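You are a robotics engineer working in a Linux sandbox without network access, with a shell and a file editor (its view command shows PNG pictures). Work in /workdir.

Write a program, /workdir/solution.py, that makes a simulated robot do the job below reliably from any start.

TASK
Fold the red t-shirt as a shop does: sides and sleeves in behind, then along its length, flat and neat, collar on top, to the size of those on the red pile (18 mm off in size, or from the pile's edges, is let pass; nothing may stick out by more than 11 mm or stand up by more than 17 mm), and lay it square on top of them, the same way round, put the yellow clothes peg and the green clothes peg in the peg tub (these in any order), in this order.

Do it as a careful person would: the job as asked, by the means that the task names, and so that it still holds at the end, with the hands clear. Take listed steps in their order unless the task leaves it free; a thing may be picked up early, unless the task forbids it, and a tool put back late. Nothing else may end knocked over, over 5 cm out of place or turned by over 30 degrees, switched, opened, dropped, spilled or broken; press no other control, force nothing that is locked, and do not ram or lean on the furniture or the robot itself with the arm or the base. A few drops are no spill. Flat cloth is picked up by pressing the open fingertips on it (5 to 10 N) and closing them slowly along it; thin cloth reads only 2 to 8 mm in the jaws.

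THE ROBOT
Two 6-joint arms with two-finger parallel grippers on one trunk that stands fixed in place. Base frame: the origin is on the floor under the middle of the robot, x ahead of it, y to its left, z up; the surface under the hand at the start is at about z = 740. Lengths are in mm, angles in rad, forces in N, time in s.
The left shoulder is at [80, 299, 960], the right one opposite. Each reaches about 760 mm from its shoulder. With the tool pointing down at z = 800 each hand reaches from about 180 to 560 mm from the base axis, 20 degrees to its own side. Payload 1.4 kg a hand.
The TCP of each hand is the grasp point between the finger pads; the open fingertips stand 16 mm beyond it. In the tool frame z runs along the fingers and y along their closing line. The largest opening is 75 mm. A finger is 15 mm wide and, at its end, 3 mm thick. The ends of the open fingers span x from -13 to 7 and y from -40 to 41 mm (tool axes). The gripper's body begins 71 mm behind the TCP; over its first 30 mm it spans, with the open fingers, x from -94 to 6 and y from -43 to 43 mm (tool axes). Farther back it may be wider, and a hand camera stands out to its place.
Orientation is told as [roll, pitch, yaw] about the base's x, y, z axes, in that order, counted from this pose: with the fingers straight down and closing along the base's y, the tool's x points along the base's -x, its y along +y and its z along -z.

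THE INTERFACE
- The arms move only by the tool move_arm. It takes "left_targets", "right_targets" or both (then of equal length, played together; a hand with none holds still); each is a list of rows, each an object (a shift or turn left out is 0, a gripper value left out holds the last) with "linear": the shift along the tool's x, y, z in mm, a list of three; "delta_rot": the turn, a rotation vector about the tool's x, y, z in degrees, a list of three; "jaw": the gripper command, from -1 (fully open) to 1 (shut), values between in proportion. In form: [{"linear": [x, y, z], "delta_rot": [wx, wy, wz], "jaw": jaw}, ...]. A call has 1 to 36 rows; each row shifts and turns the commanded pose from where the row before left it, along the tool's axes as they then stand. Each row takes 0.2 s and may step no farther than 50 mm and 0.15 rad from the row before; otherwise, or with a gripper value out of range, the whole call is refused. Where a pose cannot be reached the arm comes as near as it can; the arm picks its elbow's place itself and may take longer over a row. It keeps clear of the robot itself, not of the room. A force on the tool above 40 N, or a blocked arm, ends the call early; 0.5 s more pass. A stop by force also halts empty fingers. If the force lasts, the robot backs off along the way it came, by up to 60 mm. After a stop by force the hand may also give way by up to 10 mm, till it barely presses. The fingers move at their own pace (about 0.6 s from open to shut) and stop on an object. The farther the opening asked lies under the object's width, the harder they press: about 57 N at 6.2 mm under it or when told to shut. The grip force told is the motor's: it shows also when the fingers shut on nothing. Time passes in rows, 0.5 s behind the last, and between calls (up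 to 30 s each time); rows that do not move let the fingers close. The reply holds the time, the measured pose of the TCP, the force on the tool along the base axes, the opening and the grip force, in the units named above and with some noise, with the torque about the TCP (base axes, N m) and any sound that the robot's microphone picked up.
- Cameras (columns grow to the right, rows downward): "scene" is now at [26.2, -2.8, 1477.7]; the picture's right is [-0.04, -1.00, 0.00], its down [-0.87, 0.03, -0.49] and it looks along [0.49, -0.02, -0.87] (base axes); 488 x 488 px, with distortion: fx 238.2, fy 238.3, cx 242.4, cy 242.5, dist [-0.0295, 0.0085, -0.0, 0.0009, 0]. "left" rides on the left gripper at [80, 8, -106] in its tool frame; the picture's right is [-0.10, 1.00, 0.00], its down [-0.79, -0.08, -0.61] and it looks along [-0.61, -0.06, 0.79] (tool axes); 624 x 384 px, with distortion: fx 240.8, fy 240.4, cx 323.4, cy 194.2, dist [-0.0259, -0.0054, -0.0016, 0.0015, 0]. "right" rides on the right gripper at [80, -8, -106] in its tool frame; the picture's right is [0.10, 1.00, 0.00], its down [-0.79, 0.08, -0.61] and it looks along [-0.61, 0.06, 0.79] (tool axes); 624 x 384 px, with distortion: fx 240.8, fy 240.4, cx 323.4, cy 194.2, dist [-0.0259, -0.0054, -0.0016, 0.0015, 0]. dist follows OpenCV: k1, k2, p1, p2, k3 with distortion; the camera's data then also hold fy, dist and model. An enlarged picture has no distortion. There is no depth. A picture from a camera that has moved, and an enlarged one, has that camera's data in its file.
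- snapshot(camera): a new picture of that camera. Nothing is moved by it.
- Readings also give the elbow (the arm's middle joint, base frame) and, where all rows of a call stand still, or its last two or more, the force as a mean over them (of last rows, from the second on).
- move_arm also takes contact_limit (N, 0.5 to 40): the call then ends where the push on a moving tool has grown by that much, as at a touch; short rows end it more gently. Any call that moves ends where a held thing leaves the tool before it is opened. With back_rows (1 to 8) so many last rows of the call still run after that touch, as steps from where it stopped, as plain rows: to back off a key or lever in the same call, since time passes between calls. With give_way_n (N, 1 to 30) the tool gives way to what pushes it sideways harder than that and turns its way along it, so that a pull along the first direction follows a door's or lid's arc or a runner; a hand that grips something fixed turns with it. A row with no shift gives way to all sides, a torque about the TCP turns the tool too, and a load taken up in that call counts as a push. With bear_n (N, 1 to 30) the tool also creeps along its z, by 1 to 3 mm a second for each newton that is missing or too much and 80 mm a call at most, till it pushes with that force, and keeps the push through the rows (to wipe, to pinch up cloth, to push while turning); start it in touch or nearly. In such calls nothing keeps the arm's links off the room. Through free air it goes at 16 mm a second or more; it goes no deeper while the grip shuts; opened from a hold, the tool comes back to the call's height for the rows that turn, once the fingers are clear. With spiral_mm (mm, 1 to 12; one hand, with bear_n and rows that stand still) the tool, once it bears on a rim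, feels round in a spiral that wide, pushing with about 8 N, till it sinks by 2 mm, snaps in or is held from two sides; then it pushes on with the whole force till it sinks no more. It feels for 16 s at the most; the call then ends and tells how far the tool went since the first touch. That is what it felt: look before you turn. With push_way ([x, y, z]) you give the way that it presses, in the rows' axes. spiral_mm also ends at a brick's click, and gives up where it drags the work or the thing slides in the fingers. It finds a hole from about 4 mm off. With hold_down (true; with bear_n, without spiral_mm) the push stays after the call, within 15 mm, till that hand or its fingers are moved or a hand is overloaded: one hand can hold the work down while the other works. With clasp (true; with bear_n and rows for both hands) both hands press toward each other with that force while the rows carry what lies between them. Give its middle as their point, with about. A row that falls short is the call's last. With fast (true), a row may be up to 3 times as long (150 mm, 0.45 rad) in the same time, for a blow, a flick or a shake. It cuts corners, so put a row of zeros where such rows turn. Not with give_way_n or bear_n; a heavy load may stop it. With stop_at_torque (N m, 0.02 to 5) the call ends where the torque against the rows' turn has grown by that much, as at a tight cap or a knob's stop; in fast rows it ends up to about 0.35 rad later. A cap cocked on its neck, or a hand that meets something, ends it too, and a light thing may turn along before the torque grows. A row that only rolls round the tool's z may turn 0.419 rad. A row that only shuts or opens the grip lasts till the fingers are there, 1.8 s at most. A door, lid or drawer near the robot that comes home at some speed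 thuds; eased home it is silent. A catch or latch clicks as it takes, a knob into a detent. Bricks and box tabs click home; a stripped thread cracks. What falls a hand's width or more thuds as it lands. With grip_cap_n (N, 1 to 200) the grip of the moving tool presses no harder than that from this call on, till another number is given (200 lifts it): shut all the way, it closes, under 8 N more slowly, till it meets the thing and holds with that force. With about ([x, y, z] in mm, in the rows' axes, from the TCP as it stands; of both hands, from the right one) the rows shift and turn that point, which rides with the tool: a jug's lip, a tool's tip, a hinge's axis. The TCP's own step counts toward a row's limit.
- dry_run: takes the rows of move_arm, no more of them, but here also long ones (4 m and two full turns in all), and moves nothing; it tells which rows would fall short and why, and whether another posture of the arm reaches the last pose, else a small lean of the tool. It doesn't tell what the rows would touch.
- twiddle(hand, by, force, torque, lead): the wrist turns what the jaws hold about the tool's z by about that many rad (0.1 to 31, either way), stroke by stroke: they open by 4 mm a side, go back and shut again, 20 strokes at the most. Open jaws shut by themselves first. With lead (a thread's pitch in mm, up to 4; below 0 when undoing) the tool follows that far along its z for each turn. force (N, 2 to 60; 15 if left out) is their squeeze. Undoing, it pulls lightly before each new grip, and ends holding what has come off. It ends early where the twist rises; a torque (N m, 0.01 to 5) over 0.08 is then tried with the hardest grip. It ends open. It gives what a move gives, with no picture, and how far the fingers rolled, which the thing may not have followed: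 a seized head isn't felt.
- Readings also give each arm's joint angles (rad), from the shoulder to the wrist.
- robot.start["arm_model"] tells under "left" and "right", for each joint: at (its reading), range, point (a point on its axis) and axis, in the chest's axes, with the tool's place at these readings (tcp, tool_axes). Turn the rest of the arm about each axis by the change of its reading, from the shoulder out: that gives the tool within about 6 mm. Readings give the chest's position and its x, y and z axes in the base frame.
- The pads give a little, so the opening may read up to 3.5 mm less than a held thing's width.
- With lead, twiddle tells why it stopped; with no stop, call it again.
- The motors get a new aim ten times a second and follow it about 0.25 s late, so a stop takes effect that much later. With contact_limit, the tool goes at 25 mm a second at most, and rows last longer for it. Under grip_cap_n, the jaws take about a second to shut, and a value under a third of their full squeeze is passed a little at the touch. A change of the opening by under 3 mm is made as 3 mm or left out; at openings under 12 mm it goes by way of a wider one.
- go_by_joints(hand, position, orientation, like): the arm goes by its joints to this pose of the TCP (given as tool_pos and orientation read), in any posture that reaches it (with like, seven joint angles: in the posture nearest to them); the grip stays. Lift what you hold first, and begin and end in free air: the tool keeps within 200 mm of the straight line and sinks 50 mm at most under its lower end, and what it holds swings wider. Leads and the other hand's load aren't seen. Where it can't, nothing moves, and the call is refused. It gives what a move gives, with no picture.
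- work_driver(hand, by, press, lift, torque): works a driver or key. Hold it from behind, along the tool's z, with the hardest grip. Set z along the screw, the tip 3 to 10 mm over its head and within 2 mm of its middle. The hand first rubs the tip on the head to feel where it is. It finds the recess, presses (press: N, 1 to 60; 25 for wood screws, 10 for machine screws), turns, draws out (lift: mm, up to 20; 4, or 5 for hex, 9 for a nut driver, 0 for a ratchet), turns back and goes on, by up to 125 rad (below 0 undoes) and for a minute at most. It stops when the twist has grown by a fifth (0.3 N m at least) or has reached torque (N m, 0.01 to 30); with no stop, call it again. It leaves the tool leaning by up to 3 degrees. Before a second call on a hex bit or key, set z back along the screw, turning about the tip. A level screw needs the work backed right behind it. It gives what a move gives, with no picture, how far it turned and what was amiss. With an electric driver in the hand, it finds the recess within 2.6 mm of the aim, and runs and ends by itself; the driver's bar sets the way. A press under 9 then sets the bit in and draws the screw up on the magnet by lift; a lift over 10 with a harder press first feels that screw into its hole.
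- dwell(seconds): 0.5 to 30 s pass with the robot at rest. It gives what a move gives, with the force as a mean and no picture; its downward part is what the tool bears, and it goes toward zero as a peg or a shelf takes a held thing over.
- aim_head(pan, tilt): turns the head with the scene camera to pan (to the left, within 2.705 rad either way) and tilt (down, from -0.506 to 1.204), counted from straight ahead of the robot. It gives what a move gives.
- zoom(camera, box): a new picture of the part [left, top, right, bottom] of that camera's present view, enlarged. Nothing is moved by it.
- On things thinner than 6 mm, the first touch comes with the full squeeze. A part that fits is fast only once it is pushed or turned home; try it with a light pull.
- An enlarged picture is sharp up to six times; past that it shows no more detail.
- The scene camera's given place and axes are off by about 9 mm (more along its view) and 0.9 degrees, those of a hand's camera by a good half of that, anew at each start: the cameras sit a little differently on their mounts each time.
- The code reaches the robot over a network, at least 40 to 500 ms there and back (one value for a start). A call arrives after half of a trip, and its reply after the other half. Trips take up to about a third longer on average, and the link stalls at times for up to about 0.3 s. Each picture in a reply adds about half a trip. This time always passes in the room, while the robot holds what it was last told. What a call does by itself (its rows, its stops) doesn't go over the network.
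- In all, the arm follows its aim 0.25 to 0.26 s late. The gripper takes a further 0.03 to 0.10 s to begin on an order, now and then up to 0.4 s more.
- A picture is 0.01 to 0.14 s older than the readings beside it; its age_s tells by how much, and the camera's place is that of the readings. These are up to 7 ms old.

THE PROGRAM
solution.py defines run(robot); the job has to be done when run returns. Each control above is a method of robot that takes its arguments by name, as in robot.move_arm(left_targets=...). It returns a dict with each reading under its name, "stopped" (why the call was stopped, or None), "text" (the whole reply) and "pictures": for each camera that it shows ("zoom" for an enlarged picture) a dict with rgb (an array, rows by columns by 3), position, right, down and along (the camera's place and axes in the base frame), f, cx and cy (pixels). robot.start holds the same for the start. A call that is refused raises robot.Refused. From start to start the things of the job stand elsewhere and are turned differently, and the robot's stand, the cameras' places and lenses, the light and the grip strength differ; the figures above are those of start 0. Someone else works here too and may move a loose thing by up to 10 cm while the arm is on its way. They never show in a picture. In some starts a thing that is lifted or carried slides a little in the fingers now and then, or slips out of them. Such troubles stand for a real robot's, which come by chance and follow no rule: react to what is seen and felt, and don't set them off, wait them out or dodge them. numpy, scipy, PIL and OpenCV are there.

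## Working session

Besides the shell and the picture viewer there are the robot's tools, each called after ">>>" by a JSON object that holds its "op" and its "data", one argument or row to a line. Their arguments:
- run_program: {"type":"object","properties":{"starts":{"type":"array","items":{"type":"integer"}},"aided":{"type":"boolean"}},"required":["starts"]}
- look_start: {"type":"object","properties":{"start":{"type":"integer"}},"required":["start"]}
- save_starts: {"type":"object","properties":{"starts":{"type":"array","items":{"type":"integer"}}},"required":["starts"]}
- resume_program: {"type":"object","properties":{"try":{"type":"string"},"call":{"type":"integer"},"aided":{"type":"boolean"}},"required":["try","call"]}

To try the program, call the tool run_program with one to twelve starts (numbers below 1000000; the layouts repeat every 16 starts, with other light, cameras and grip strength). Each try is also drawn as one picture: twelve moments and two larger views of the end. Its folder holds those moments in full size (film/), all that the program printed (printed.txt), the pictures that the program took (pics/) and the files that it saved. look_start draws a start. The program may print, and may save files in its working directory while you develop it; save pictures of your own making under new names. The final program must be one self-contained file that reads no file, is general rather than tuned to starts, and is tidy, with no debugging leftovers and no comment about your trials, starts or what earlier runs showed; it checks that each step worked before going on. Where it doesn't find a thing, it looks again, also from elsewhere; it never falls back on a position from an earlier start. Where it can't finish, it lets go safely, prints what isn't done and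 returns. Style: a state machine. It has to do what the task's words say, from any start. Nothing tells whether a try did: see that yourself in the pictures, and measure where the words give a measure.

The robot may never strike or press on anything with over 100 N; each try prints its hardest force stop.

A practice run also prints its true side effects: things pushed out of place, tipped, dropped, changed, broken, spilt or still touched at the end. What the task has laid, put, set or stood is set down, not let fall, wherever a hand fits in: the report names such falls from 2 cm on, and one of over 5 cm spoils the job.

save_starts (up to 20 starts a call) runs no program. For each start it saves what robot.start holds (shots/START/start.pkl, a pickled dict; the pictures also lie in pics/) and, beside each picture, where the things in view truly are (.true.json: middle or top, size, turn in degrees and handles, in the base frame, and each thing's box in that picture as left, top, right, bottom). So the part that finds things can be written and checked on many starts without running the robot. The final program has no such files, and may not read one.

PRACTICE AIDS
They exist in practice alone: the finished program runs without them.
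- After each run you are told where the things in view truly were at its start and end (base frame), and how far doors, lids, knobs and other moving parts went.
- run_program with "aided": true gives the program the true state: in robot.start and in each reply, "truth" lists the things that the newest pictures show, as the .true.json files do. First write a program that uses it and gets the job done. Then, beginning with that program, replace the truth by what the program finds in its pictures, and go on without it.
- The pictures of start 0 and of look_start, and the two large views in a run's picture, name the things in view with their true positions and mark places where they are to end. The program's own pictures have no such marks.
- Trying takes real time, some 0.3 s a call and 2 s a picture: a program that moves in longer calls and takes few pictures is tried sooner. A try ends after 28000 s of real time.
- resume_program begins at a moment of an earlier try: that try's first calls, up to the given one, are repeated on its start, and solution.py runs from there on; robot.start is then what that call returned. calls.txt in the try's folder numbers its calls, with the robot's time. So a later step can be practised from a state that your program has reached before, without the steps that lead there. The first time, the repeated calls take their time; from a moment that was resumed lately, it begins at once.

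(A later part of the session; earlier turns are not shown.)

```bash
cd /workdir/dev; wc -l f1_core.py f2_see.py f3_hands.py f4_job.py; cat f1_core.py
```

```text
  706 f1_core.py
  217 f2_see.py
  330 f3_hands.py
  440 f4_job.py
 1693 total
"""Folds the red t-shirt, lays it on the pile, then puts the two clothes pegs in the tub."""
from itertools import chain, islice, product, takewhile

import cv2
import numpy as np
from scipy.optimize import least_squares
from scipy.spatial import cKDTree
from scipy.spatial.transform import Rotation

# Lengths are in mm, angles in rad, forces in N.
TABLE = 740.0
CLOTH = TABLE + 2.5
SIDES, SIGNS = ("left", "right"), (1, -1)
UP = np.array([0.0, 0.0, 1.0])


class Trouble(Exception):
    """A step did not work."""


class Barred(Trouble):
    """A move was not begun, since an arm could not have made it."""


# ---------------------------------------------------------------- geometry

def unit(v):
    v = np.asarray(v, float)
    return v / np.linalg.norm(v)


def heading(angle):
    return np.array([np.cos(angle), np.sin(angle)])


def bearing(v):
    return float(np.arctan2(v[1], v[0]))


def wrap(angle):
    return (angle + np.pi) % (2 * np.pi) - np.pi


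def at(xy, z):
    return np.array([xy[0], xy[1], z], float)


def skew(a):
    return np.array([[0, -a[2], a[1]], [a[2], 0, -a[0]], [-a[1], a[0], 0]], float)


def turn(vector):
    return cv2.Rodrigues(np.asarray(vector, float))[0]


def turn_vector(matrix):
    return Rotation.from_matrix(matrix).as_rotvec()


def dot(a, b):
    return (a * b).sum(axis=-1)


def cross(a, b):
    return a[..., [1, 2, 0]] * b[..., [2, 0, 1]] - a[..., [2, 0, 1]] * b[..., [1, 2, 0]]


def attitude(yaw, pitch=0.0, lean=0.0):
    """Tool axes: the hand camera faces `yaw`; the fingers are tipped that way by `pitch`, and to its left by `lean`."""
    return turn([0, 0, yaw]) @ turn([lean, 0, 0]) @ turn([0, -pitch, 0]) @ np.diag([-1.0, 1.0, -1.0])


def spun(tool, angle):
    return turn(angle * UP) @ tool


def tipped(tool, way):
    """The tool with its fingers tipped toward a level direction, by that vector's length."""
    return turn([way[1], -way[0], 0]) @ tool


def facing(tool):
    """The yaw and the pitch of an attitude."""
    return bearing(tool[:, 1]) - np.pi / 2, float(np.arctan2(-tool[2, 0], -tool[2, 2]))


def swing(a, b, t):
    """The attitude at fraction t of the way from attitude a to attitude b."""
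    return a @ turn(t * turn_vector(a.T @ b))


def blend(a, b, t):
    """The pose at fraction t of the way from pose a to pose b."""
    return a[0] + t * (b[0] - a[0]), swing(a[1], b[1], t)


def stride(a, b):
    return np.linalg.norm(b[0] - a[0]), np.linalg.norm(turn_vector(a[1].T @ b[1]))


class Frame:
    """A place and a direction on the table; u runs along the direction and v to its left."""

    def __init__(self, origin, angle):
        self.origin, self.angle = np.array(origin[:2], float), float(angle)
        self.axes = np.array([heading(angle), heading(angle + np.pi / 2)])

    def world(self, uv):
        return np.asarray(uv, float) @ self.axes + self.origin

    def local(self, xy):
        return (np.asarray(xy, float)[..., :2] - self.origin) @ self.axes.T

    def place(self, frame):
        """Where a frame lies that is given in this one's terms."""
        return Frame(self.world(frame.origin), self.angle + frame.angle)

    def relate(self, frame):
        """A frame in this one's terms."""
        return Frame(self.local(frame.origin), wrap(frame.angle - self.angle))


def distance(a, b):
    return float(np.linalg.norm(a.origin - b.origin))


def rectangle(length, width):
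    return np.array([[1, 1], [1, -1], [-1, -1], [-1, 1]]) * [length / 2, width / 2]


def room(frame, size, points):
    """How far the nearest of some points lies outside a rectangle centred on a frame."""
    gaps = np.abs(frame.local(np.atleast_2d(points))) - np.divide(size, 2)
    return float((np.linalg.norm(np.maximum(gaps, 0), axis=1) + np.minimum(gaps.max(axis=1), 0)).min())


def fractions(count):
    return np.arange(1, count + 1) / count


def resample(knots, step):
    """Rows at even steps along a line of knots; the first three columns count as the place."""
    knots = np.array(knots, float)
    lengths = np.r_[0, np.cumsum(np.linalg.norm(np.diff(knots[:, :3], axis=0), axis=1) + 1e-6)]
    marks = lengths[-1] * fractions(int(lengths[-1] / step) + 1)
    return np.stack([np.interp(marks, lengths, column) for column in knots.T], axis=1)


# ---------------------------------------------------------------- arms

JOINTS = [0, 1, 3, 4, 5, 6]
FRICTION = np.radians([0.4, 0.3, 0.92, 0.95, 0.78, 0.74])
SHOULDER_FRICTION = np.radians([0, 0.12, 0, 0, 0, 0])
STIFFNESS = np.array([80.0, 80.0, 80.0, 10.0, 10.0, 10.0])
FLEX = np.array([0.06, 0.15, 0.55])
TIP = np.array([0.0, 0.0, 16.0])
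OPEN = 75.0
PLATE = np.array([169.0, 512.0, 841.0])   # the front, half width and top of the robot's base plate
HAND_PARTS = np.array([[80, 0, -106, 23], [6, 62, -75, 8], [6, -62, -75, 8], [-94, 62, -75, 8], [-94, -62, -75, 8]])
HAND_BULK = np.array([[-44, 0, -150, 43], [-44, 0, -120, 24], [0, 0, -110, 14], [40, 0, -108, 14], [80, 0, -106, 16],
                      [-16, 0, -45, 15], [-5, 0, 0, 15]] + [[x, y, -85, 15] for x in (-75, -44, -13) for y in (-42, 0, 42)])
TURNS = np.array(list(product(np.arange(-8, 9) * 0.07, repeat=3)))
SHOULDER_OUT, UPPER_ARM, FOREARM, FOREARM_BENT, WRIST, HAND, HAND_BENT = 20.0, 264.0, 252.3, 0.2404, 74.0, 182.4, 44.0


def off_plate(points):
    return np.maximum((points - PLATE).max(axis=-1), -points[..., 1] - PLATE[1])


class Arm:
    """One arm: its joints as read and as commanded, and how its true pose differs from the readings."""

    def __init__(self, side, start):
        model = start["arm_model"][side]
        chest = np.array(start["chest position"])
        self.side = side
        self.zero = np.array(model["at"])[JOINTS]
        self.points = np.array(model["point"])[JOINTS] + chest
        self.axes = np.array([unit(model["axis"][j]) for j in JOINTS])
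        self.skews = [(skew(a), skew(a) @ skew(a)) for a in self.axes]
        self.limits = np.array(model["range"])[JOINTS] + [0.07, -0.07]
        self.limits[2, 0] = FOREARM_BENT + 0.3
        self.tcp = np.array(model["tcp"]) + chest
        self.tool = Rotation.from_matrix(np.array(model["tool_axes"]).T).as_matrix()
        self.base = self.points[0, :2]
        self.offset, self.flex = np.zeros(6), FLEX.copy()
        picture = start["pictures"][side]
        self.eye = self.tool.T @ (picture["position"] - self.tcp)
        self.eye_axes = self.tool.T @ camera_axes(picture)
        self.opening = OPEN
        self.read(start)
        self.rest()

    def read(self, reply):
        self.joints = np.array(reply[self.side + "_joint angles"])[JOINTS]
        self.width = reply[self.side + "_width"]
        self.force = np.array(reply[self.side + "_wrist_force"])

    def rest(self):
        """Takes the arm's present readings for what it was last told."""
        self.aim, self.command = self.joints, self.chain(self.joints)[:2]

    def chain(self, q):
        """TCP, tool axes, joint points and joint axes of the rigid arm."""
        spin, shift = np.eye(3), np.zeros(3)
        points, axes = np.empty((6, 3)), np.empty((6, 3))
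        for j, angle in enumerate(q - self.zero):
            points[j], axes[j] = spin @ self.points[j] + shift, spin @ self.axes[j]
            spin = spin @ (np.eye(3) + np.sin(angle) * self.skews[j][0] + (1 - np.cos(angle)) * self.skews[j][1])
            shift = points[j] - spin @ self.points[j]
        return spin @ self.tcp + shift, spin @ self.tool, points, axes

    def unchain(self, point, tools):
        """Elbow-up joint angles of the rigid arm that put the fingertips at a point, for each of some attitudes."""
        x, z, sign = tools[..., 0], tools[..., 2], self.axes[0, 2]
        wrist = point - HAND_BENT * x - HAND * z - at(self.base, self.points[1, 2])
        facing = np.arctan2(wrist[:, 1], wrist[:, 0])
        out = np.c_[np.cos(facing), np.sin(facing), np.zeros(len(x))]
        tilt = np.arctan2(dot(z, out), -z[:, 2])
        level = -np.cos(tilt)[:, None] * out - np.sin(tilt)[:, None] * UP
        far, high = dot(wrist, out) - SHOULDER_OUT - WRIST * np.sin(tilt), wrist[:, 2] + WRIST * np.cos(tilt)
        elbow = np.arccos(np.clip((far ** 2 + high ** 2 - UPPER_ARM ** 2 - FOREARM ** 2)
                                  / (2 * UPPER_ARM * FOREARM), -1, 1))
        shoulder = np.arctan2(far, high) - np.arctan2(FOREARM * np.sin(elbow), UPPER_ARM + FOREARM * np.cos(elbow))
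        return np.c_[sign * facing, shoulder, elbow + FOREARM_BENT, np.pi - tilt - shoulder - elbow - FOREARM_BENT,
                     np.pi / 2 - sign * np.arcsin(dot(z, cross(UP, out))),
                     sign * np.arctan2(dot(x, cross(z, level)), dot(x, level))]

    def weight(self, q):
        """Torque of the arm's own weight about the shoulder, elbow and wrist, in N m."""
        tcp, tool, points, axes = self.chain(q)
        centres = np.array([(points[1] + points[2]) / 2, (points[2] + points[3]) / 2, points[3], points[4],
                            tcp + tool @ [-35, 0, -100]])
        masses = np.array([1.2, 1.0, 0.45, 0.4, 0.8]) * 9.81e-3
        return np.array([masses[j - 1:] @ cross(centres[j - 1:] - points[j], -UP) @ axes[j] for j in (1, 2, 3)])

    def bend(self, q):
        """True joint angles less the read ones."""
        return self.offset + np.radians(np.r_[0, self.flex * self.weight(q), 0, 0])

    def friction(self, q):
        """How far a turning joint trails its command."""
        return FRICTION + SHOULDER_FRICTION * abs(self.weight(q)[0])

    def give(self, q, force):
        """How far the soft joints must be commanded beyond q for the fingertips to press with a force."""
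        tcp, tool, points, axes = self.chain(q)
        return cross(axes, tcp + tool @ TIP - points) @ force / 1000 / STIFFNESS

    def clears_plate(self, q):
        """Whether the hand's camera and body, commanded to q, stay off the robot's base plate."""
        tcp, tool = self.chain(q)[:2]
        return bool((off_plate(tcp + HAND_PARTS[:, :3] @ tool.T) > HAND_PARTS[:, 3]).all())

    def bulk(self, q):
        """Balls (centre and radius) that fill the arm and its hand."""
        tcp, tool, points, _ = self.chain(q)
        links = np.vstack([np.linspace(points[j], points[j + 1], count) for j, count in ((1, 9), (2, 9), (3, 3))])
        return np.vstack([np.c_[links, np.full(len(links), 46)], np.c_[tcp + HAND_BULK[:, :3] @ tool.T, HAND_BULK[:, 3]]])

    def pose(self, q=None):
        """True pose of the point between the fingertips, at the present joint readings unless others are given."""
        q = self.joints if q is None else q
        tcp, tool = self.chain(q + self.bend(q))[:2]
        return tcp + tool @ TIP, tool

    def goal(self):
        return self.pose(self.aim)

    def outward(self, point):
        return bearing(point[:2] - self.base)

    def range_to(self, point):
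        return float(np.linalg.norm(point[:2] - self.base))

    def holds(self, least=1.0):
        """Whether the fingers were told to shut and have something between them."""
        return self.opening == 0 and self.width >= least

    def first_of(self, point, tools):
        """Joint readings for the first of some attitudes that the arm's joints and the base plate allow at a point."""
        angles = self.unchain(point, tools)
        parts = point + (HAND_PARTS[:, :3] - TIP) @ tools.transpose(0, 2, 1)
        chosen = angles[0]
        for _ in range(2):
            readings = angles - self.bend(chosen)
            (tcp, tool), (tip, true_tool) = self.chain(chosen)[:2], self.pose(chosen)
            gaps = off_plate(tcp + ((parts - tip) @ true_tool + TIP) @ tool.T)
            good = ((readings > self.limits[:, 0]) & (readings < self.limits[:, 1])).all(axis=1)
            good &= (angles[:, 2] > self.limits[2, 0]) & (gaps > HAND_PARTS[:, 3] + 3).all(axis=1)
            if not good.any():
                return None
            chosen = readings[np.argmax(good)]
        return chosen

    def solve(self, pose, yield_by=0.0):
        """Joint readings that bring the fingertips to a pose, or None.

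        The hand turns away from the attitude as far as it must, by yield_by at most; it rather tips outward or inward.
        """
        point, tool = pose
        q = self.first_of(point, tool[None])
        if q is not None or not yield_by:
            return q
        tips = np.outer(np.arange(0.015, yield_by, 0.015), [1, -1]).ravel()
        others = TURNS[np.linalg.norm(TURNS, axis=1) < yield_by]
        turns = np.vstack([tips[:, None] * at(heading(self.outward(point) - np.pi / 2), 0), others])
        order = np.argsort(np.r_[np.abs(tips), 1.4 * np.linalg.norm(others, axis=1) + 0.05])
        return self.first_of(point, Rotation.from_rotvec(turns[order]).as_matrix() @ tool)

    def reach(self, pose, yield_by=0.0):
        q = self.solve(pose, yield_by)
        if q is None:
            raise Barred(f"the {self.side} hand cannot reach {np.round(pose[0])}")
        return q


def clearance(balls, others):
    return float((np.linalg.norm(balls[:, None, :3] - others[:, :3], axis=2) - balls[:, 3:] - others[:, 3]).min())


class Body:
    """Moves the arms along true poses, making up for the joints' friction."""

    def __init__(self, robot):
        self.robot = robot
        self.arms = {side: Arm(side, robot.start) for side in SIDES}

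    def take(self, reply):
        for arm in self.arms.values():
            arm.read(reply)
        return reply

    def wait(self, seconds):
        return self.take(self.robot.dwell(seconds=seconds))

    def send(self, tracks, widths=None, **options):
        """Commands joint tracks of equal length as rows, with an opening for each row if given."""
        poses = {s: [self.arms[s].command] + [self.arms[s].chain(q)[:2] for q in tracks[s]] for s in tracks}
        rows, reached = {s: [] for s in tracks}, {s: [] for s in tracks}
        for i in range(len(next(iter(tracks.values())))):
            strides = [stride(poses[s][i], poses[s][i + 1]) for s in tracks]
            parts = int(max(max(length / 49, angle / 0.147) for length, angle in strides)) + 1
            for s in tracks:
                before = poses[s][i]
                for k in range(1, parts + 1):
                    after = blend(poses[s][i], poses[s][i + 1], k / parts)
                    row = step_row(before, after)
                    if widths and s in widths:
                        row["jaw"] = jaw(widths[s][i])
                    rows[s].append(row)
                    reached[s].append(after)
                    before = after
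        total = len(next(iter(rows.values())))
        for first in range(0, total, 36):
            targets = {s + "_targets": rows[s][first:first + 36] for s in tracks}
            verdict = self.robot.dry_run(**targets)["text"]
            if "fall short" in verdict:
                if not first:
                    raise Barred(verdict)
                for s in tracks:
< truncated lines 367-423 >
...s()}, **options)

    def grip(self, sides, opening, **options):
        """Sets the opening of some hands and leaves the arms as they are."""
        for side in sides:
            self.arms[side].opening = opening
        return self.take(self.robot.move_arm(**{s + "_targets": [{"jaw": jaw(opening)}] for s in sides}, **options))


def step_row(before, after):
    return {"linear": (before[1].T @ (after[0] - before[0])).tolist(),
            "delta_rot": np.degrees(turn_vector(before[1].T @ after[1])).tolist()}


def jaw(width):
    return float(np.clip(1 - 2 * width / OPEN, -1, 1))


# ---------------------------------------------------------------- cameras

def camera_axes(picture):
    return Rotation.from_matrix(np.array([picture["right"], picture["down"], picture["along"]]).T).as_matrix()


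class View:
    """A picture with the true place and axes of its camera."""

    def __init__(self, picture, place, axes):
        self.rgb, self.place, self.axes = picture["rgb"], place, axes
        self.focus = np.array([picture["f"], picture.get("fy", picture["f"])], float)
        self.centre = np.array([picture["cx"], picture["cy"]], float)
        self.lens = np.array(picture.get("dist", np.zeros(5)), float)

    def project(self, points):
        local = (np.asarray(points, float) - self.place) @ self.axes
        depth = np.maximum(local[..., 2], 1e-3)
        x, y = local[..., 0] / depth, local[..., 1] / depth
        k1, k2, p1, p2, k3 = self.lens
        r = np.minimum(x * x + y * y, 3.0)
        gain = 1 + r * (k1 + r * (k2 + r * k3))
        bent = np.stack([x * gain + 2 * p1 * x * y + p2 * (r + 2 * x * x),
                         y * gain + p1 * (r + 2 * y * y) + 2 * p2 * x * y], -1)
        return bent * self.focus + self.centre

    def sights(self, pixels):
        """Lines of sight in the camera's own axes."""
        flat = ((np.asarray(pixels, float).reshape(-1, 2) - self.centre) / self.focus)[:, None]
        flat = cv2.undistortPointsIter(flat, np.eye(3), self.lens, None, None, (3, 20, 1e-7))[:, 0]
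        return np.c_[flat, np.ones(len(flat))]

    def onto(self, pixels, z):
        rays = self.sights(pixels) @ self.axes.T
        return self.place[:2] + rays[:, :2] * ((z - self.place[2]) / np.minimum(rays[:, 2], -1e-3))[:, None]

    def plan(self, frame, us, vs, z):
        """The picture as seen from above on the level z: rows are the u and columns the v of a frame."""
        grid = frame.world(np.stack(np.meshgrid(us, vs, indexing="ij"), -1))
        pixels = self.project(np.dstack([grid, np.full(grid.shape[:2], z)])).astype(np.float32)
        return cv2.remap(self.rgb, pixels[..., 0], pixels[..., 1], cv2.INTER_LINEAR)


def channels(rgb, blur=0.7):
    return cv2.split(cv2.GaussianBlur(rgb.astype(np.float32), (0, 0), blur))


def is_red(rgb):
    r, g, b = channels(rgb)
    return (g < 0.62 * r) & (b < 0.62 * r) & (b > 0.45 * g) & (r > 45)


def red_edges(rgb):
    """Pixels, to a fraction, where red meets something lighter."""
    r, g, _ = channels(rgb)
    level = g - 0.65 * r
    dark = cv2.dilate((r < 70).astype(np.uint8), np.ones((3, 3))) > 0
    found = []
    for down, right in ((1, 0), (0, 1)):
        a, b = level[:level.shape[0] - down, :level.shape[1] - right], level[down:, right:]
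        rows, cols = np.nonzero((a * b < 0) & (np.abs(a - b) > 5) & ~dark[:a.shape[0], :a.shape[1]])
        t = a[rows, cols] / (a[rows, cols] - b[rows, cols])
        found.append(np.c_[cols + t * right, rows + t * down])
    return np.vstack(found)


# ---------------------------------------------------------------- the shirt's pattern and calibration on it

# u runs from the hem to the collar, v from the middle to one side.
HALF_SHIRT = np.array([[0, 182], [295, 182], [281, 220], [379, 281], [388, 274.5], [429, 206], [457, 152],
                       [487, 73], [499, 57], [488, 35]], float)
SHIRT = np.vstack([HALF_SHIRT, [[483.5, 0]], HALF_SHIRT[::-1] * [1, -1]])
PRINT = np.array([[291, -42.5], [291, 42.5], [377, 42.5], [377, -42.5]])
FINGER_ENDS = np.array([[3.2, -38.6, 16.0], [3.2, 38.6, 16.0]])


class Outline:
    """Closed lines on the table, as close points with their normals."""

    def __init__(self, polygons, keep=None):
        points, normals = [], []
        for polygon in polygons:
            for a, b in zip(polygon, np.roll(polygon, -1, axis=0)):
                count = int(np.linalg.norm(b - a) / 1.5) + 1
                points.append(a + (b - a) * (np.arange(count)[:, None] + 0.5) / count)
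                normals.append(np.tile(unit(b - a)[::-1] * [1, -1], (count, 1)))
        self.points, self.normals = np.vstack(points), np.vstack(normals)
        if keep:
            kept = keep(*self.points.T)
            self.points, self.normals = self.points[kept], self.normals[kept]
        self.tree = cKDTree(self.points)


def register(view, outline, pivot, spread, scales, start=None):
    """The shift and the turn about a pivot that make a camera see the cloth's edges on an outline.

    Returns them (mm, degrees), the number of edge pixels that fit, and the information matrix.
    """
    pixels = red_edges(view.rgb)
    x = np.zeros(6) if start is None else np.array(start, float)
    if len(pixels) < 30:
        return x, 0, np.zeros((6, 6))
    sights = view.sights(pixels) @ view.axes.T
    prior = np.diag(np.repeat(spread, 3) ** -2.0)
    for scale in scales:
        spin = turn(np.radians(x[3:]))
        place, rays = pivot + spin @ (view.place - pivot) + x[:3], sights @ spin.T
        rays = rays[rays[:, 2] < -0.15]
        spots = place + rays * ((CLOTH - place[2]) / rays[:, 2])[:, None]
        gap, nearest = outline.tree.query(spots[:, :2])
        normals = outline.normals[nearest]
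        planes = np.c_[normals, -(normals * rays[:, :2]).sum(axis=1) / rays[:, 2]]
        per_mm = view.focus[0] * rays[:, 2] / (CLOTH - place[2]) / np.linalg.norm(planes, axis=1)
        errors = ((spots[:, :2] - outline.points[nearest]) * normals).sum(axis=1) * per_mm
        slopes = np.c_[planes, np.radians(cross(spots - pivot - x[:3], planes))] * per_mm[:, None]
        weights = (gap * per_mm < 5 * scale) / (scale ** 2 + errors ** 2) / 12
        information = (slopes.T * weights) @ slopes
        x = x - np.linalg.solve(information + prior, (slopes.T * weights) @ errors + prior @ x)
    return x, int((gap * per_mm < 1.5).sum()), information


COARSE = [25, 20, 16, 12, 10, 8, 6, 5, 4, 3, 2, 2, 1.5, 1, 1, 0.8, 0.8]


def finger_pixels(pictures, expected):
    """Where the two open fingertips show in a hand camera: the tops of what stays dark in all its pictures."""
    light = np.percentile([p["rgb"].max(axis=2) for p in pictures], 75, axis=0).astype(np.float32)
    found = []
    for u, v in np.round(expected).astype(int):
        patch = cv2.resize(light[v - 30:v + 45, u - 30:u + 30], None, fx=4, fy=4, interpolation=cv2.INTER_LINEAR)
        dark = patch < (np.percentile(patch, 4) + np.median(patch[:60])) / 2
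        count, labels, stats, _ = cv2.connectedComponentsWithStats(dark.astype(np.uint8))
        if count < 2:
            return expected
        rows, cols = np.nonzero(labels == 1 + np.argmax(stats[1:, cv2.CC_STAT_AREA]))
        top = rows < rows.min() + 8
        found.append([u - 30 + (cols[top].mean() - 1.5) / 4, v - 30 + (rows.min() - 2) / 4])
    return np.array(found)


class Eyes:
    """The cameras, and the calibration that puts them and the two arms in one frame."""

    def __init__(self, body):
        self.body, self.robot = body, body.robot
        self.shift, self.spin = np.zeros(3), np.eye(3)
        self.whole = None

    def scene_view(self, picture):
        axes = camera_axes(picture)
        return View(picture, picture["position"] + axes @ self.shift, axes @ self.spin)

    def aim(self, pan, tilt):
        self.body.take(self.robot.aim_head(pan=pan, tilt=tilt))
        return self.scene()

    def scene(self):
        self.whole = self.scene_view(self.robot.snapshot(camera="scene")["pictures"]["scene"])
        return self.whole

    def close_up(self, points, margin=30.0):
        """An enlarged scene picture of the part of the table that holds some points."""
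        corners = [at(p + np.array(d) * margin, z) for p in np.asarray(points, float)[:, :2]
                   for d in ((1, 1), (1, -1), (-1, 1), (-1, -1)) for z in (TABLE, TABLE + 50)]
        pixels = self.whole.project(corners)
        size = np.array(self.whole.rgb.shape[1::-1]) - 1
        half = min(max(np.ptp(pixels, axis=0).max() / 2, 42), size.min() / 2)
        middle = np.clip((pixels.min(axis=0) + pixels.max(axis=0)) / 2, half, size - half)
        box = [int(v) for v in np.r_[middle - half, middle + half]]
        return self.scene_view(self.robot.zoom(camera="scene", box=box)["pictures"]["zoom"])

    def hand_picture(self, side):
        return self.robot.snapshot(camera=side)["pictures"][side]

    def hand_view(self, side, picture=None, joints=None):
        arm = self.body.arms[side]
        tip, tool = arm.pose(joints)
        picture = self.hand_picture(side) if picture is None else picture
        return View(picture, tip + tool @ (arm.eye - TIP), tool @ arm.eye_axes)

    def look_at(self, side, point, depth):
        """Takes a hand to where its camera has a point clear of the fingers, and returns that view."""
        arm = self.body.arms[side]
        tool = attitude(arm.outward(point), np.clip((arm.range_to(point) - 370) / 400, -0.3, 0.6))
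        self.body.travel({side: (point - tool @ (arm.eye - TIP + [-0.28 * depth, 0, depth]), tool)})
        return self.hand_view(side)

    def fit_scene(self, view, shirt):
        """Corrects the scene camera so that it sees the flat shirt at a given place."""
        outline = Outline([shirt.world(SHIRT), shirt.world(PRINT)])
        x, fitting, _ = register(view, outline, view.place, (10.0, 1.0), COARSE)
        given = view.axes @ self.spin.T
        self.shift = self.shift + given.T @ x[:3]
        view.place, view.axes = view.place + x[:3], turn(np.radians(x[3:])) @ view.axes
        self.spin = given.T @ view.axes
        return fitting

    def fit_mount(self, side, pictures):
        """Places a hand camera by where it sees its own open fingertips."""
        arm = self.body.arms[side]
        view = View(pictures[0], arm.eye, arm.eye_axes)
        rays = view.sights(finger_pixels(pictures, view.project(FINGER_ENDS))) @ arm.eye_axes.T
        depths = np.linalg.lstsq(np.c_[-rays[0], rays[1]], FINGER_ENDS[1] - FINGER_ENDS[0], rcond=None)[0]
        eye = FINGER_ENDS.mean(axis=0) - (rays * depths[:, None]).mean(axis=0)
        if np.linalg.norm(eye - arm.eye) < 32:
            arm.eye = eye

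    def fit_arms(self, shots, shirt):
        """Fits the joints' errors and the shirt's place to hand pictures of the flat shirt.

        shots holds (side, joint readings, picture). Returns the shirt's place and each picture's misfit in mm.
        """
        arms, seen = self.body.arms, shirt
        mounts = {side: (arm.eye.copy(), arm.eye_axes.copy()) for side, arm in arms.items()}
        spread = np.r_[[1.0, 1.5, 1.5, 2.5, 2.5, 2.5], [0.06, 0.2, 0.5], [0.6] * 3]
        spread = np.r_[spread, spread, 15.0, 15.0, 1.0]
        x, scatter = np.zeros(27), np.diag([1.8] * 3 + [0.3] * 3) ** 2
        for wide in (True, False, False):
            outline, equations = Outline([shirt.world(SHIRT), shirt.world(PRINT)]), []
            for side, joints, picture in shots:
                arm, view = arms[side], self.hand_view(side, picture, joints)
                tip, tool = arm.pose(joints)
                starts = [np.zeros(6)] + ([np.r_[0, 0, 0, 4 * d] for d in np.vstack([np.eye(3), -np.eye(3)])] * wide)
                fits = [register(view, outline, tip, (15.0, 4.0), COARSE[0 if wide else 4:], s) for s in starts]
                change, fitting, information = max(fits, key=lambda fit: fit[1])
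                _, _, points, axes = arm.chain(joints + arm.bend(joints))
                by_joint = np.c_[np.radians(cross(axes, tip - points)), axes].T
                slopes, first = np.zeros((6, 27)), 12 * SIDES.index(side)
                slopes[:, first:first + 12] = np.c_[by_joint, by_joint[:, 1:4] * arm.weight(joints),
                                                    np.vstack([np.zeros((3, 3)), tool])]
                slopes[:2, 24:26] = -np.eye(2)
                slopes[:, 26] = -np.r_[np.radians(cross(UP, tip - at(shirt.origin, 0))), UP]
                noise = np.linalg.inv(information + 1e-4 * np.eye(6)) + scatter * (1 if fitting > 150 else 100)
                equations.append((np.linalg.inv(np.linalg.cholesky(noise)), slopes, change + slopes @ x))
            trust = np.ones(len(equations))
            for _ in range(8):
                rows = np.vstack([t * w @ s for t, (w, s, _) in zip(trust, equations)] + [np.diag(1 / spread)])
                sides = np.concatenate([t * w @ c for t, (w, _, c) in zip(trust, equations)] + [np.zeros(27)])
                x = np.linalg.lstsq(rows, sides, rcond=None)[0]
                trust = np.array([(1 + np.sum((w @ (s @ x - c)) ** 2) / 12) ** -0.5 for w, s, c in equations])
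            for side, values in zip(SIDES, x[:24].reshape(2, 12)):
                arm, spin = arms[side], turn(np.radians(values[9:]))
                arm.offset, arm.flex = np.radians(values[:6]), FLEX + values[6:9]
                arm.eye, arm.eye_axes = TIP + spin @ (mounts[side][0] - TIP), spin @ mounts[side][1]
            shirt = Frame(seen.origin + x[24:26], seen.angle + np.radians(x[26]))
        return shirt, np.array([np.linalg.norm((s @ x - c)[:3]) for _, s, c in equations])


def survey_poses(arm, shirt, corner, far_corner, count):
    """Varied poses over a part of the table from which the hand's camera sees much of the shirt's outline."""
    chance = np.random.default_rng(7)
    marks = Outline([shirt.world(SHIRT), shirt.world(PRINT)]).points[::12]
    marks = np.c_[marks, np.full(len(marks), CLOTH)]
    poses = []
    for k in range(count):
        share = np.array([k * 0.618 % 1, (k + 0.5) / count])
        point = at(corner + share * np.subtract(far_corner, corner), TABLE + (280 if k % 4 == 2 else 100))
        options = []
        for _ in range(6):
            yaw = arm.outward(point) + chance.uniform(-1.3, 1.3)
            q = arm.solve((point, attitude(yaw, *chance.uniform(-0.2, 0.2, 2))), 0.75)
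            if q is not None:
                tool = arm.pose(q)[1]
                local = (marks - point - tool @ (arm.eye - TIP)) @ tool @ arm.eye_axes
                flat = local[:, :2] / np.maximum(local[:, 2:], 1)
                seen = flat[(np.abs(flat[:, 0]) < 1.2) & (flat[:, 1] > -0.72) & (flat[:, 1] < -0.05)]
                if len(seen) > 8:
                    options.append((np.linalg.det(np.cov(seen.T)) * len(seen), (point, tool)))
        if options:
            poses.append(max(options, key=lambda option: option[0])[1])
    return sorted(poses, key=lambda pose: bearing(-pose[1][:2, 0]))
```

```bash
cd /workdir/dev; sed -n 360,428p f1_core.py; cat f2_see.py
```

```text
                    raise Barred(verdict)
                for s in tracks:
                    self.arms[s].aim = self.arms[s].joints
                raise Trouble(verdict)
            reply = self.take(self.robot.move_arm(**targets, **options))
            for s in tracks:
                self.arms[s].command = reached[s][min(first + 36, total) - 1]
                if widths and s in widths:
                    self.arms[s].opening = widths[s][-1]
            if reply["stopped"] or "out of reach" in reply["text"]:
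                for s in tracks:
                    self.arms[s].rest()
                raise Trouble(reply["stopped"] or "a hand could not go all the way")
        return reply

    def run(self, tracks, widths=None, settle=True, **options):
        """Runs joint tracks, each joint commanded ahead by its friction for as long as it turns."""
        commands = {}
        for side, track in tracks.items():
            arm = self.arms[side]
            steps = np.diff([arm.joints] + list(track), axis=0)
            commands[side] = [q + arm.friction(q) * np.clip(step / 0.003, -1, 1) for q, step in zip(track, steps)]
            commands[side] += [commands[side][-1], track[-1]] if settle else [track[-1]]
        reply = self.send(commands, {s: list(w) + [w[-1]] * 2 for s, w in (widths or {}).items()}, **options)
        for side, track in tracks.items():
            self.arms[side].aim = track[-1]
        return reply

    def follow(self, paths, widths=None, yield_by=1.8, **options):
        """Takes the fingertips through poses, one a row. Where a pose is out of reach, the attitude gives."""
        tracks = {s: [self.arms[s].reach(pose, yield_by) for pose in paths[s]] for s in paths}
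        return self.run(tracks, widths, **options)

    def glide(self, goals, step=25.0, widths=None, **options):
        """Straight lines to poses."""
        starts = {side: self.arms[side].goal() for side in goals}
        strides = [stride(starts[side], goals[side]) for side in goals]
        count = int(max(max(length / step, angle / 0.09) for length, angle in strides)) + 1
        paths = {s: [blend(starts[s], goals[s], (i + 1) / count) for i in range(count)] for s in goals}
        return self.follow(paths, {s: [w] * count for s, w in (widths or {}).items()}, **options)

    def travel(self, goals, widths=None, **options):
        """Goes through free air by the joints, arching where the hand would dip on the way."""
        ends, count = {}, 1
        for side, goal in goals.items():
            arm = self.arms[side]
            ends[side] = arm.reach(goal, 1.0)
            length, angle = stride(arm.goal(), goal)
            count = max(count, int(max(length / 38, angle / 0.11, np.abs(ends[side] - arm.aim).max() / 0.12)) + 1)
        tracks = {}
        for side, goal in goals.items():
            arm, tracks[side] = self.arms[side], []
            floor = min(arm.goal()[0][2], goal[0][2])
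            for i in range(1, count + 1):
                q = arm.aim + (ends[side] - arm.aim) * i / count
                point, tool = arm.pose(q)
                raised = arm.solve((at(point, floor), tool), 1.0) if point[2] < floor - 3 else None
                tracks[side].append(q if raised is None else raised)
        return self.run(tracks, {s: [w] * count for s, w in (widths or {}).items()}, **options)

    def grip(self, sides, opening, **options):
        """Sets the opening of some hands and leaves the arms as they are."""
        for side in sides:
            self.arms[side].opening = opening
        return self.take(self.robot.move_arm(**{s + "_targets": [{"jaw": jaw(opening)}] for s in sides}, **options))


def step_row(before, after):
    return {"linear": (before[1].T @ (after[0] - before[0])).tolist(),


# ---------------------------------------------------------------- finding things

TUB, PEG, PILE = (135.0, 100.0), (80.0, 23.0), (244.0, 215.0)
TUB_FLOOR, TUB_RIM, PILE_TOP = TABLE + 4, TABLE + 40, TABLE + 41
PEGS = ("green", "yellow")
GRID, CELL = Frame((120, -950), 0), 1.5
COLOURS = {
    "yellow": lambda r, g, b: (b < 0.58 * g) & (g > 0.6 * r) & (g < 1.05 * r) & (r > 45),
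    "print": lambda r, g, b: (b < 0.68 * g) & (g > 0.6 * r) & (g < 1.05 * r) & (r > 45),
    "green": lambda r, g, b: (g > 1.12 * r + 2) & (g > 1.1 * b) & (g > 30),
    "blue": lambda r, g, b: (b > 1.35 * r) & (b > 1.1 * g) & (b > 30),
}

# A shirt of the pile from above, about its middle: the collar end, the print and the lettering.
PILE_MARKS = Outline([
    np.array([[60, 103], [80, 105], [89, 100], [94, 91], [110, 91], [114, 25], [110, 24], [108, -26], [116, -46],
              [106, -56], [103, -89], [100, -95], [93, -95], [88, -105], [60, -106]], float),
    np.array([[-3, 44.5], [-82.5, 40], [-83.5, -37.5], [-2.5, -35]]),
    np.array([[-95.5, 60], [-125, 60], [-125, -54], [-96, -54]]),
], lambda u, v: (u > 62) | ((u < 0) & (u > -98)))
STRIP_LENGTH, PRINT_TO_COLLAR = 489.0, 155.0
PILE_PRINT = np.array([-43.0, 3.0])
PILE_LEVEL, LOAD_LEVEL = PILE_TOP - 9, PILE_TOP + 26   # the print of its top shirt, and of one more laid on it


def rim(frame, size):
    """Points round a rectangle centred on a frame."""
    return Outline([frame.world(rectangle(*size))]).points[::6]


def table_plan(view, z):
    return view.plan(GRID, np.arange(0, 750, CELL), np.arange(0, 1550, CELL), z)


def contours(mask):
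    """The outlines of a mask's patches on the table plan, the largest first."""
    lines, links = cv2.findContours(mask.astype(np.uint8), cv2.RETR_CCOMP, cv2.CHAIN_APPROX_NONE)
    outer = [line for i, line in enumerate(lines) if links[0, i, 3] < 0]
    return [GRID.world(line[:, 0, ::-1] * CELL) for line in sorted(outer, key=cv2.contourArea, reverse=True)[:12]]


def patches(view, colour, z):
    """The patches of a colour on the level z: the frame, size and outline of each, and the share of red round it.

    What lies outside the picture counts as red.
    """
    plan = table_plan(view, z)
    red = is_red(plan) | ~plan.any(axis=2)
    mask = cv2.morphologyEx(COLOURS[colour](*channels(plan)).astype(np.uint8), cv2.MORPH_CLOSE,
                            cv2.getStructuringElement(cv2.MORPH_ELLIPSE, (9, 9)))
    for points in contours(cv2.morphologyEx(mask, cv2.MORPH_OPEN, np.ones((3, 3)))):
        centre, size, angle = cv2.minAreaRect(points.astype(np.float32))
        frame, size = Frame(centre, np.radians(angle) + (size[1] > size[0]) * np.pi / 2), np.sort(size)[::-1] + CELL
        around = np.clip(GRID.local(rim(frame, size + 16)) / CELL, 0, np.array(red.shape) - 1).astype(int)
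        yield frame, size, red[tuple(around.T)].mean(), points


def find_peg(view, colour):
    """The place of a peg, with u along it, or None."""
    for frame, (length, width), red, points in patches(view, colour, TABLE + 9):
        steep = np.linalg.norm(frame.origin - view.place[:2]) < 2.5 * (view.place[2] - TABLE)
        if steep and 58 < length < 108 and 12 < width < 44 and (colour != "yellow" or red < 0.35):
            moments = cv2.moments(points.astype(np.float32))
            return Frame(frame.origin, np.arctan2(2 * moments["mu11"], moments["mu20"] - moments["mu02"]) / 2)
    return None


def find_tub(view):
    """The place of the tub, with u along it, or None. The sides away from the camera show the bare rim."""
    for frame, size, _, _ in patches(view, "blue", TUB_RIM):
        for turned, extents in ((0, size), (np.pi / 2, size[::-1])):
            box, extra = Frame(frame.origin, frame.angle + turned), extents - TUB
            camera = box.local(view.place)
            wall = np.maximum(np.abs(camera) - np.divide(TUB, 2), 0) * 40 / (view.place[2] - TABLE)
            if (extra > -14).all() and (extra < wall + 12).all():
                return Frame(box.world(-np.sign(camera) * np.clip(extra, 0, wall) / 2), box.angle)
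    return None


def find_prints(view, z):
    """The outlines of the shirts' square prints on the level z."""
    return [points for _, size, red, points in patches(view, "print", z) if size[0] < 110 and size[1] > 62 and red > 0.5]


def fit_pattern(view, outline, guess, reach=80, turns=0.6, z=CLOTH):
    """The frame, near a guess, in which the cloth's edges lie on an outline; and the share of that which is seen."""
    cell, centre = 3.0, outline.points.mean(axis=0)
    half = int(np.linalg.norm(outline.points - centre, axis=1).max() / cell) + 6
    span = np.arange(-half - int(reach / cell), half + int(reach / cell) + 1) * cell
    plan = view.plan(Frame(guess.world(centre), 0), span, span, z)
    red = is_red(plan)
    signs = (red * 1.0 - (~red & (plan[..., 0] > 90))).astype(np.float32)
    best = (-np.inf, guess)
    for angle in guess.angle + np.arange(-turns, turns + 0.01, 0.04):
        weights = np.zeros((2 * half + 1,) * 2, np.float32)
        for gap in (-12, -8, -4, 4, 8, 12):
            cells = np.round(Frame((0, 0), angle).world(outline.points - centre + gap * outline.normals) / cell)
            weights[tuple(cells.astype(int).T + half)] = np.sign(gap)
        _, score, _, (col, row) = cv2.minMaxLoc(cv2.matchTemplate(signs, weights, cv2.TM_CCORR))
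        middle = guess.world(centre) + span[[row + half, col + half]]
        best = max(best, (score / np.abs(weights).sum(), Frame(middle - Frame((0, 0), angle).world(centre), angle)),
                   key=lambda fit: fit[0])
    frame, pixels = best[1], red_edges(view.rgb)
    if len(pixels) < 30:
        return frame, 0.0
    edges = view.onto(pixels, z)
    tree, marks, normals = cKDTree(edges), outline.points[::3], outline.normals[::3]
    for scale in (4, 3, 3, 2, 2, 2):
        gap, nearest = tree.query(frame.world(marks))
        errors = dot(frame.local(edges[nearest]) - marks, normals)
        slopes = np.c_[normals, marks[:, 0] * normals[:, 1] - marks[:, 1] * normals[:, 0]]
        weighted = slopes.T / ((1.5 * scale) ** 2 + gap ** 2) * (gap < 5 * scale)
        change = np.linalg.solve(weighted @ slopes + 1e-6 * np.eye(3), weighted @ errors)
        frame = Frame(frame.world(change[:2]), frame.angle + change[2])
    return frame, float(np.mean(gap < 5))


def find_flat_shirt(view):
    """The place of the spread shirt (origin in the middle of the hem, u toward the collar), or None."""
    cell, reach = 6.0, 60
    xs, ys = np.arange(-100, 1100, cell), np.arange(-1000, 700, cell)
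    red = is_red(view.plan(Frame((0, 0), 0), xs, ys, CLOTH)).astype(np.float32)
    best = (0.0, None)
    for angle in np.radians(np.arange(-180, 180, 4)):
        shape = np.zeros((2 * reach + 1,) * 2, np.float32)
        corners = Frame((0, 0), angle).world(SHIRT - [250, 0]) / cell + reach
        cv2.fillPoly(shape, [np.round(corners[:, ::-1]).astype(np.int32)], 1.0)
        weights = 1.5 * shape - 0.5 * cv2.dilate(shape, np.ones((9, 9)))
        _, score, _, (col, row) = cv2.minMaxLoc(cv2.matchTemplate(red, weights, cv2.TM_CCORR))
        middle = np.array([xs[row + reach], ys[col + reach]])
        best = max(best, (score / shape.sum(), Frame(middle - 250 * heading(angle), angle)), key=lambda b: b[0])
    return best[1] if best[0] > 0.7 else None


def find_pile(view, shirt):
    """The place of the pile's top shirt (origin in its middle, u toward the collar), or None."""
    for mark in find_prints(view, PILE_LEVEL):
        if abs(shirt.local(mark.mean(axis=0))[1]) > 130:
            frame, share = fit_pattern(view, PILE_MARKS, Frame(mark.mean(axis=0) - PILE_PRINT, 0), 60, 0.8, PILE_LEVEL)
            log('pile share', round(share, 2))  # DEV
            if share > 0.6:
                return frame
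    return None


def find_load(view, pile):
    """The outline, in the pile's terms, of the print of the shirt that was laid on it, or None."""
    for mark in find_prints(view, LOAD_LEVEL):
        if room(pile, PILE, mark.mean(axis=0)) < 0:
            return Outline([cv2.approxPolyDP(pile.local(mark).astype(np.float32), 1.6, True)[:, 0]])
    return None


def find_loaded_pile(view, load, guess):
    """The place of the pile, by the print of the shirt that was laid on it, or None."""
    shift = Frame((0, 0), guess.angle).world(load.points.mean(axis=0))
    for middle in [mark.mean(axis=0) - shift for mark in find_prints(view, LOAD_LEVEL)] + [guess.origin]:
        frame, share = fit_pattern(view, load, Frame(middle, guess.angle), 60, 0.6, LOAD_LEVEL)
        log('load share', round(share, 2))  # DEV
        if share > 0.7:
            return frame
    return None


def cloth_outline(view, z, pile=None):
    """Points round the largest red patch on the level z, leaving out the pile if its place is given."""
    red = is_red(table_plan(view, z)).astype(np.uint8)
    if pile is not None:
        box = [at(corner, level) for corner in pile.world(rectangle(*np.add(PILE, 12))) for level in (TABLE, PILE_TOP)]
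        cells = np.round(GRID.local(view.onto(view.project(box), z)) / CELL).astype(np.int32)
        cv2.fillConvexPoly(red, cv2.convexHull(cells[:, ::-1].copy()), 0)
    red = cv2.morphologyEx(red, cv2.MORPH_OPEN, np.ones((3, 3)))
    found = contours(cv2.morphologyEx(red, cv2.MORPH_CLOSE, np.ones((3, 3))))
    if not found:
        raise Trouble("the shirt is not in view")
    return found[0]


def border(points, start, end, sign):
    """The straight line v = offset + slope * u along one side of an outline, between two values of u."""
    us = np.arange(start, end, 6.0)
    near = np.abs(points[:, 0] - us[:, None]) < 3
    seen = near.any(axis=1)
    if seen.sum() < 5:
        raise Trouble("an edge of the shirt is not in view")
    us, vs = us[seen], sign * np.where(near, sign * points[:, 1], -np.inf).max(axis=1)[seen]
    weights = np.ones(len(us))
    for _ in range(10):
        slope, offset = np.polyfit(us, vs, 1, w=weights)
        weights = (1 + ((vs - offset - slope * us) / 3) ** 2) ** -0.5
    return np.array([offset, slope])


class Strip:
    """The shirt with its sides folded in. Its frame lies in the middle of the hem, with u toward the collar.

    The collar's u is reckoned from the outline, from the print and from the hem; the middle value counts.
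    """

    def __init__(self, view, guess, pile):
        outline = cloth_outline(view, TABLE + 5, pile)
        left, right = (border(guess.local(outline), 30, 440, sign) for sign in SIGNS)
        offset, slope = (left + right) / 2
        frame = guess.place(Frame((0, offset), np.arctan(slope)))
        self.frame = frame.place(Frame((border(frame.local(outline)[:, ::-1], -85, 85, -1)[0], 0), 0))
        self.outline = self.frame.local(outline)
        self.length = self.outline[:, 0].max()
        self.widths = np.array([(left - right) @ [1, u] for u in (30, 440)])
        prints = [self.frame.local(mark.mean(axis=0)) for mark in find_prints(view, TABLE + 5)]
        log('prints', prints)  # DEV
        self.collar = np.median([self.length, STRIP_LENGTH] + [u + PRINT_TO_COLLAR for u, v in prints if abs(v) < 60])

    def edges(self, u):
        """The v of the left and the right edge."""
        return np.array([border(self.outline, u - 45, u + 45, sign) @ [1, u] for sign in SIGNS])
```

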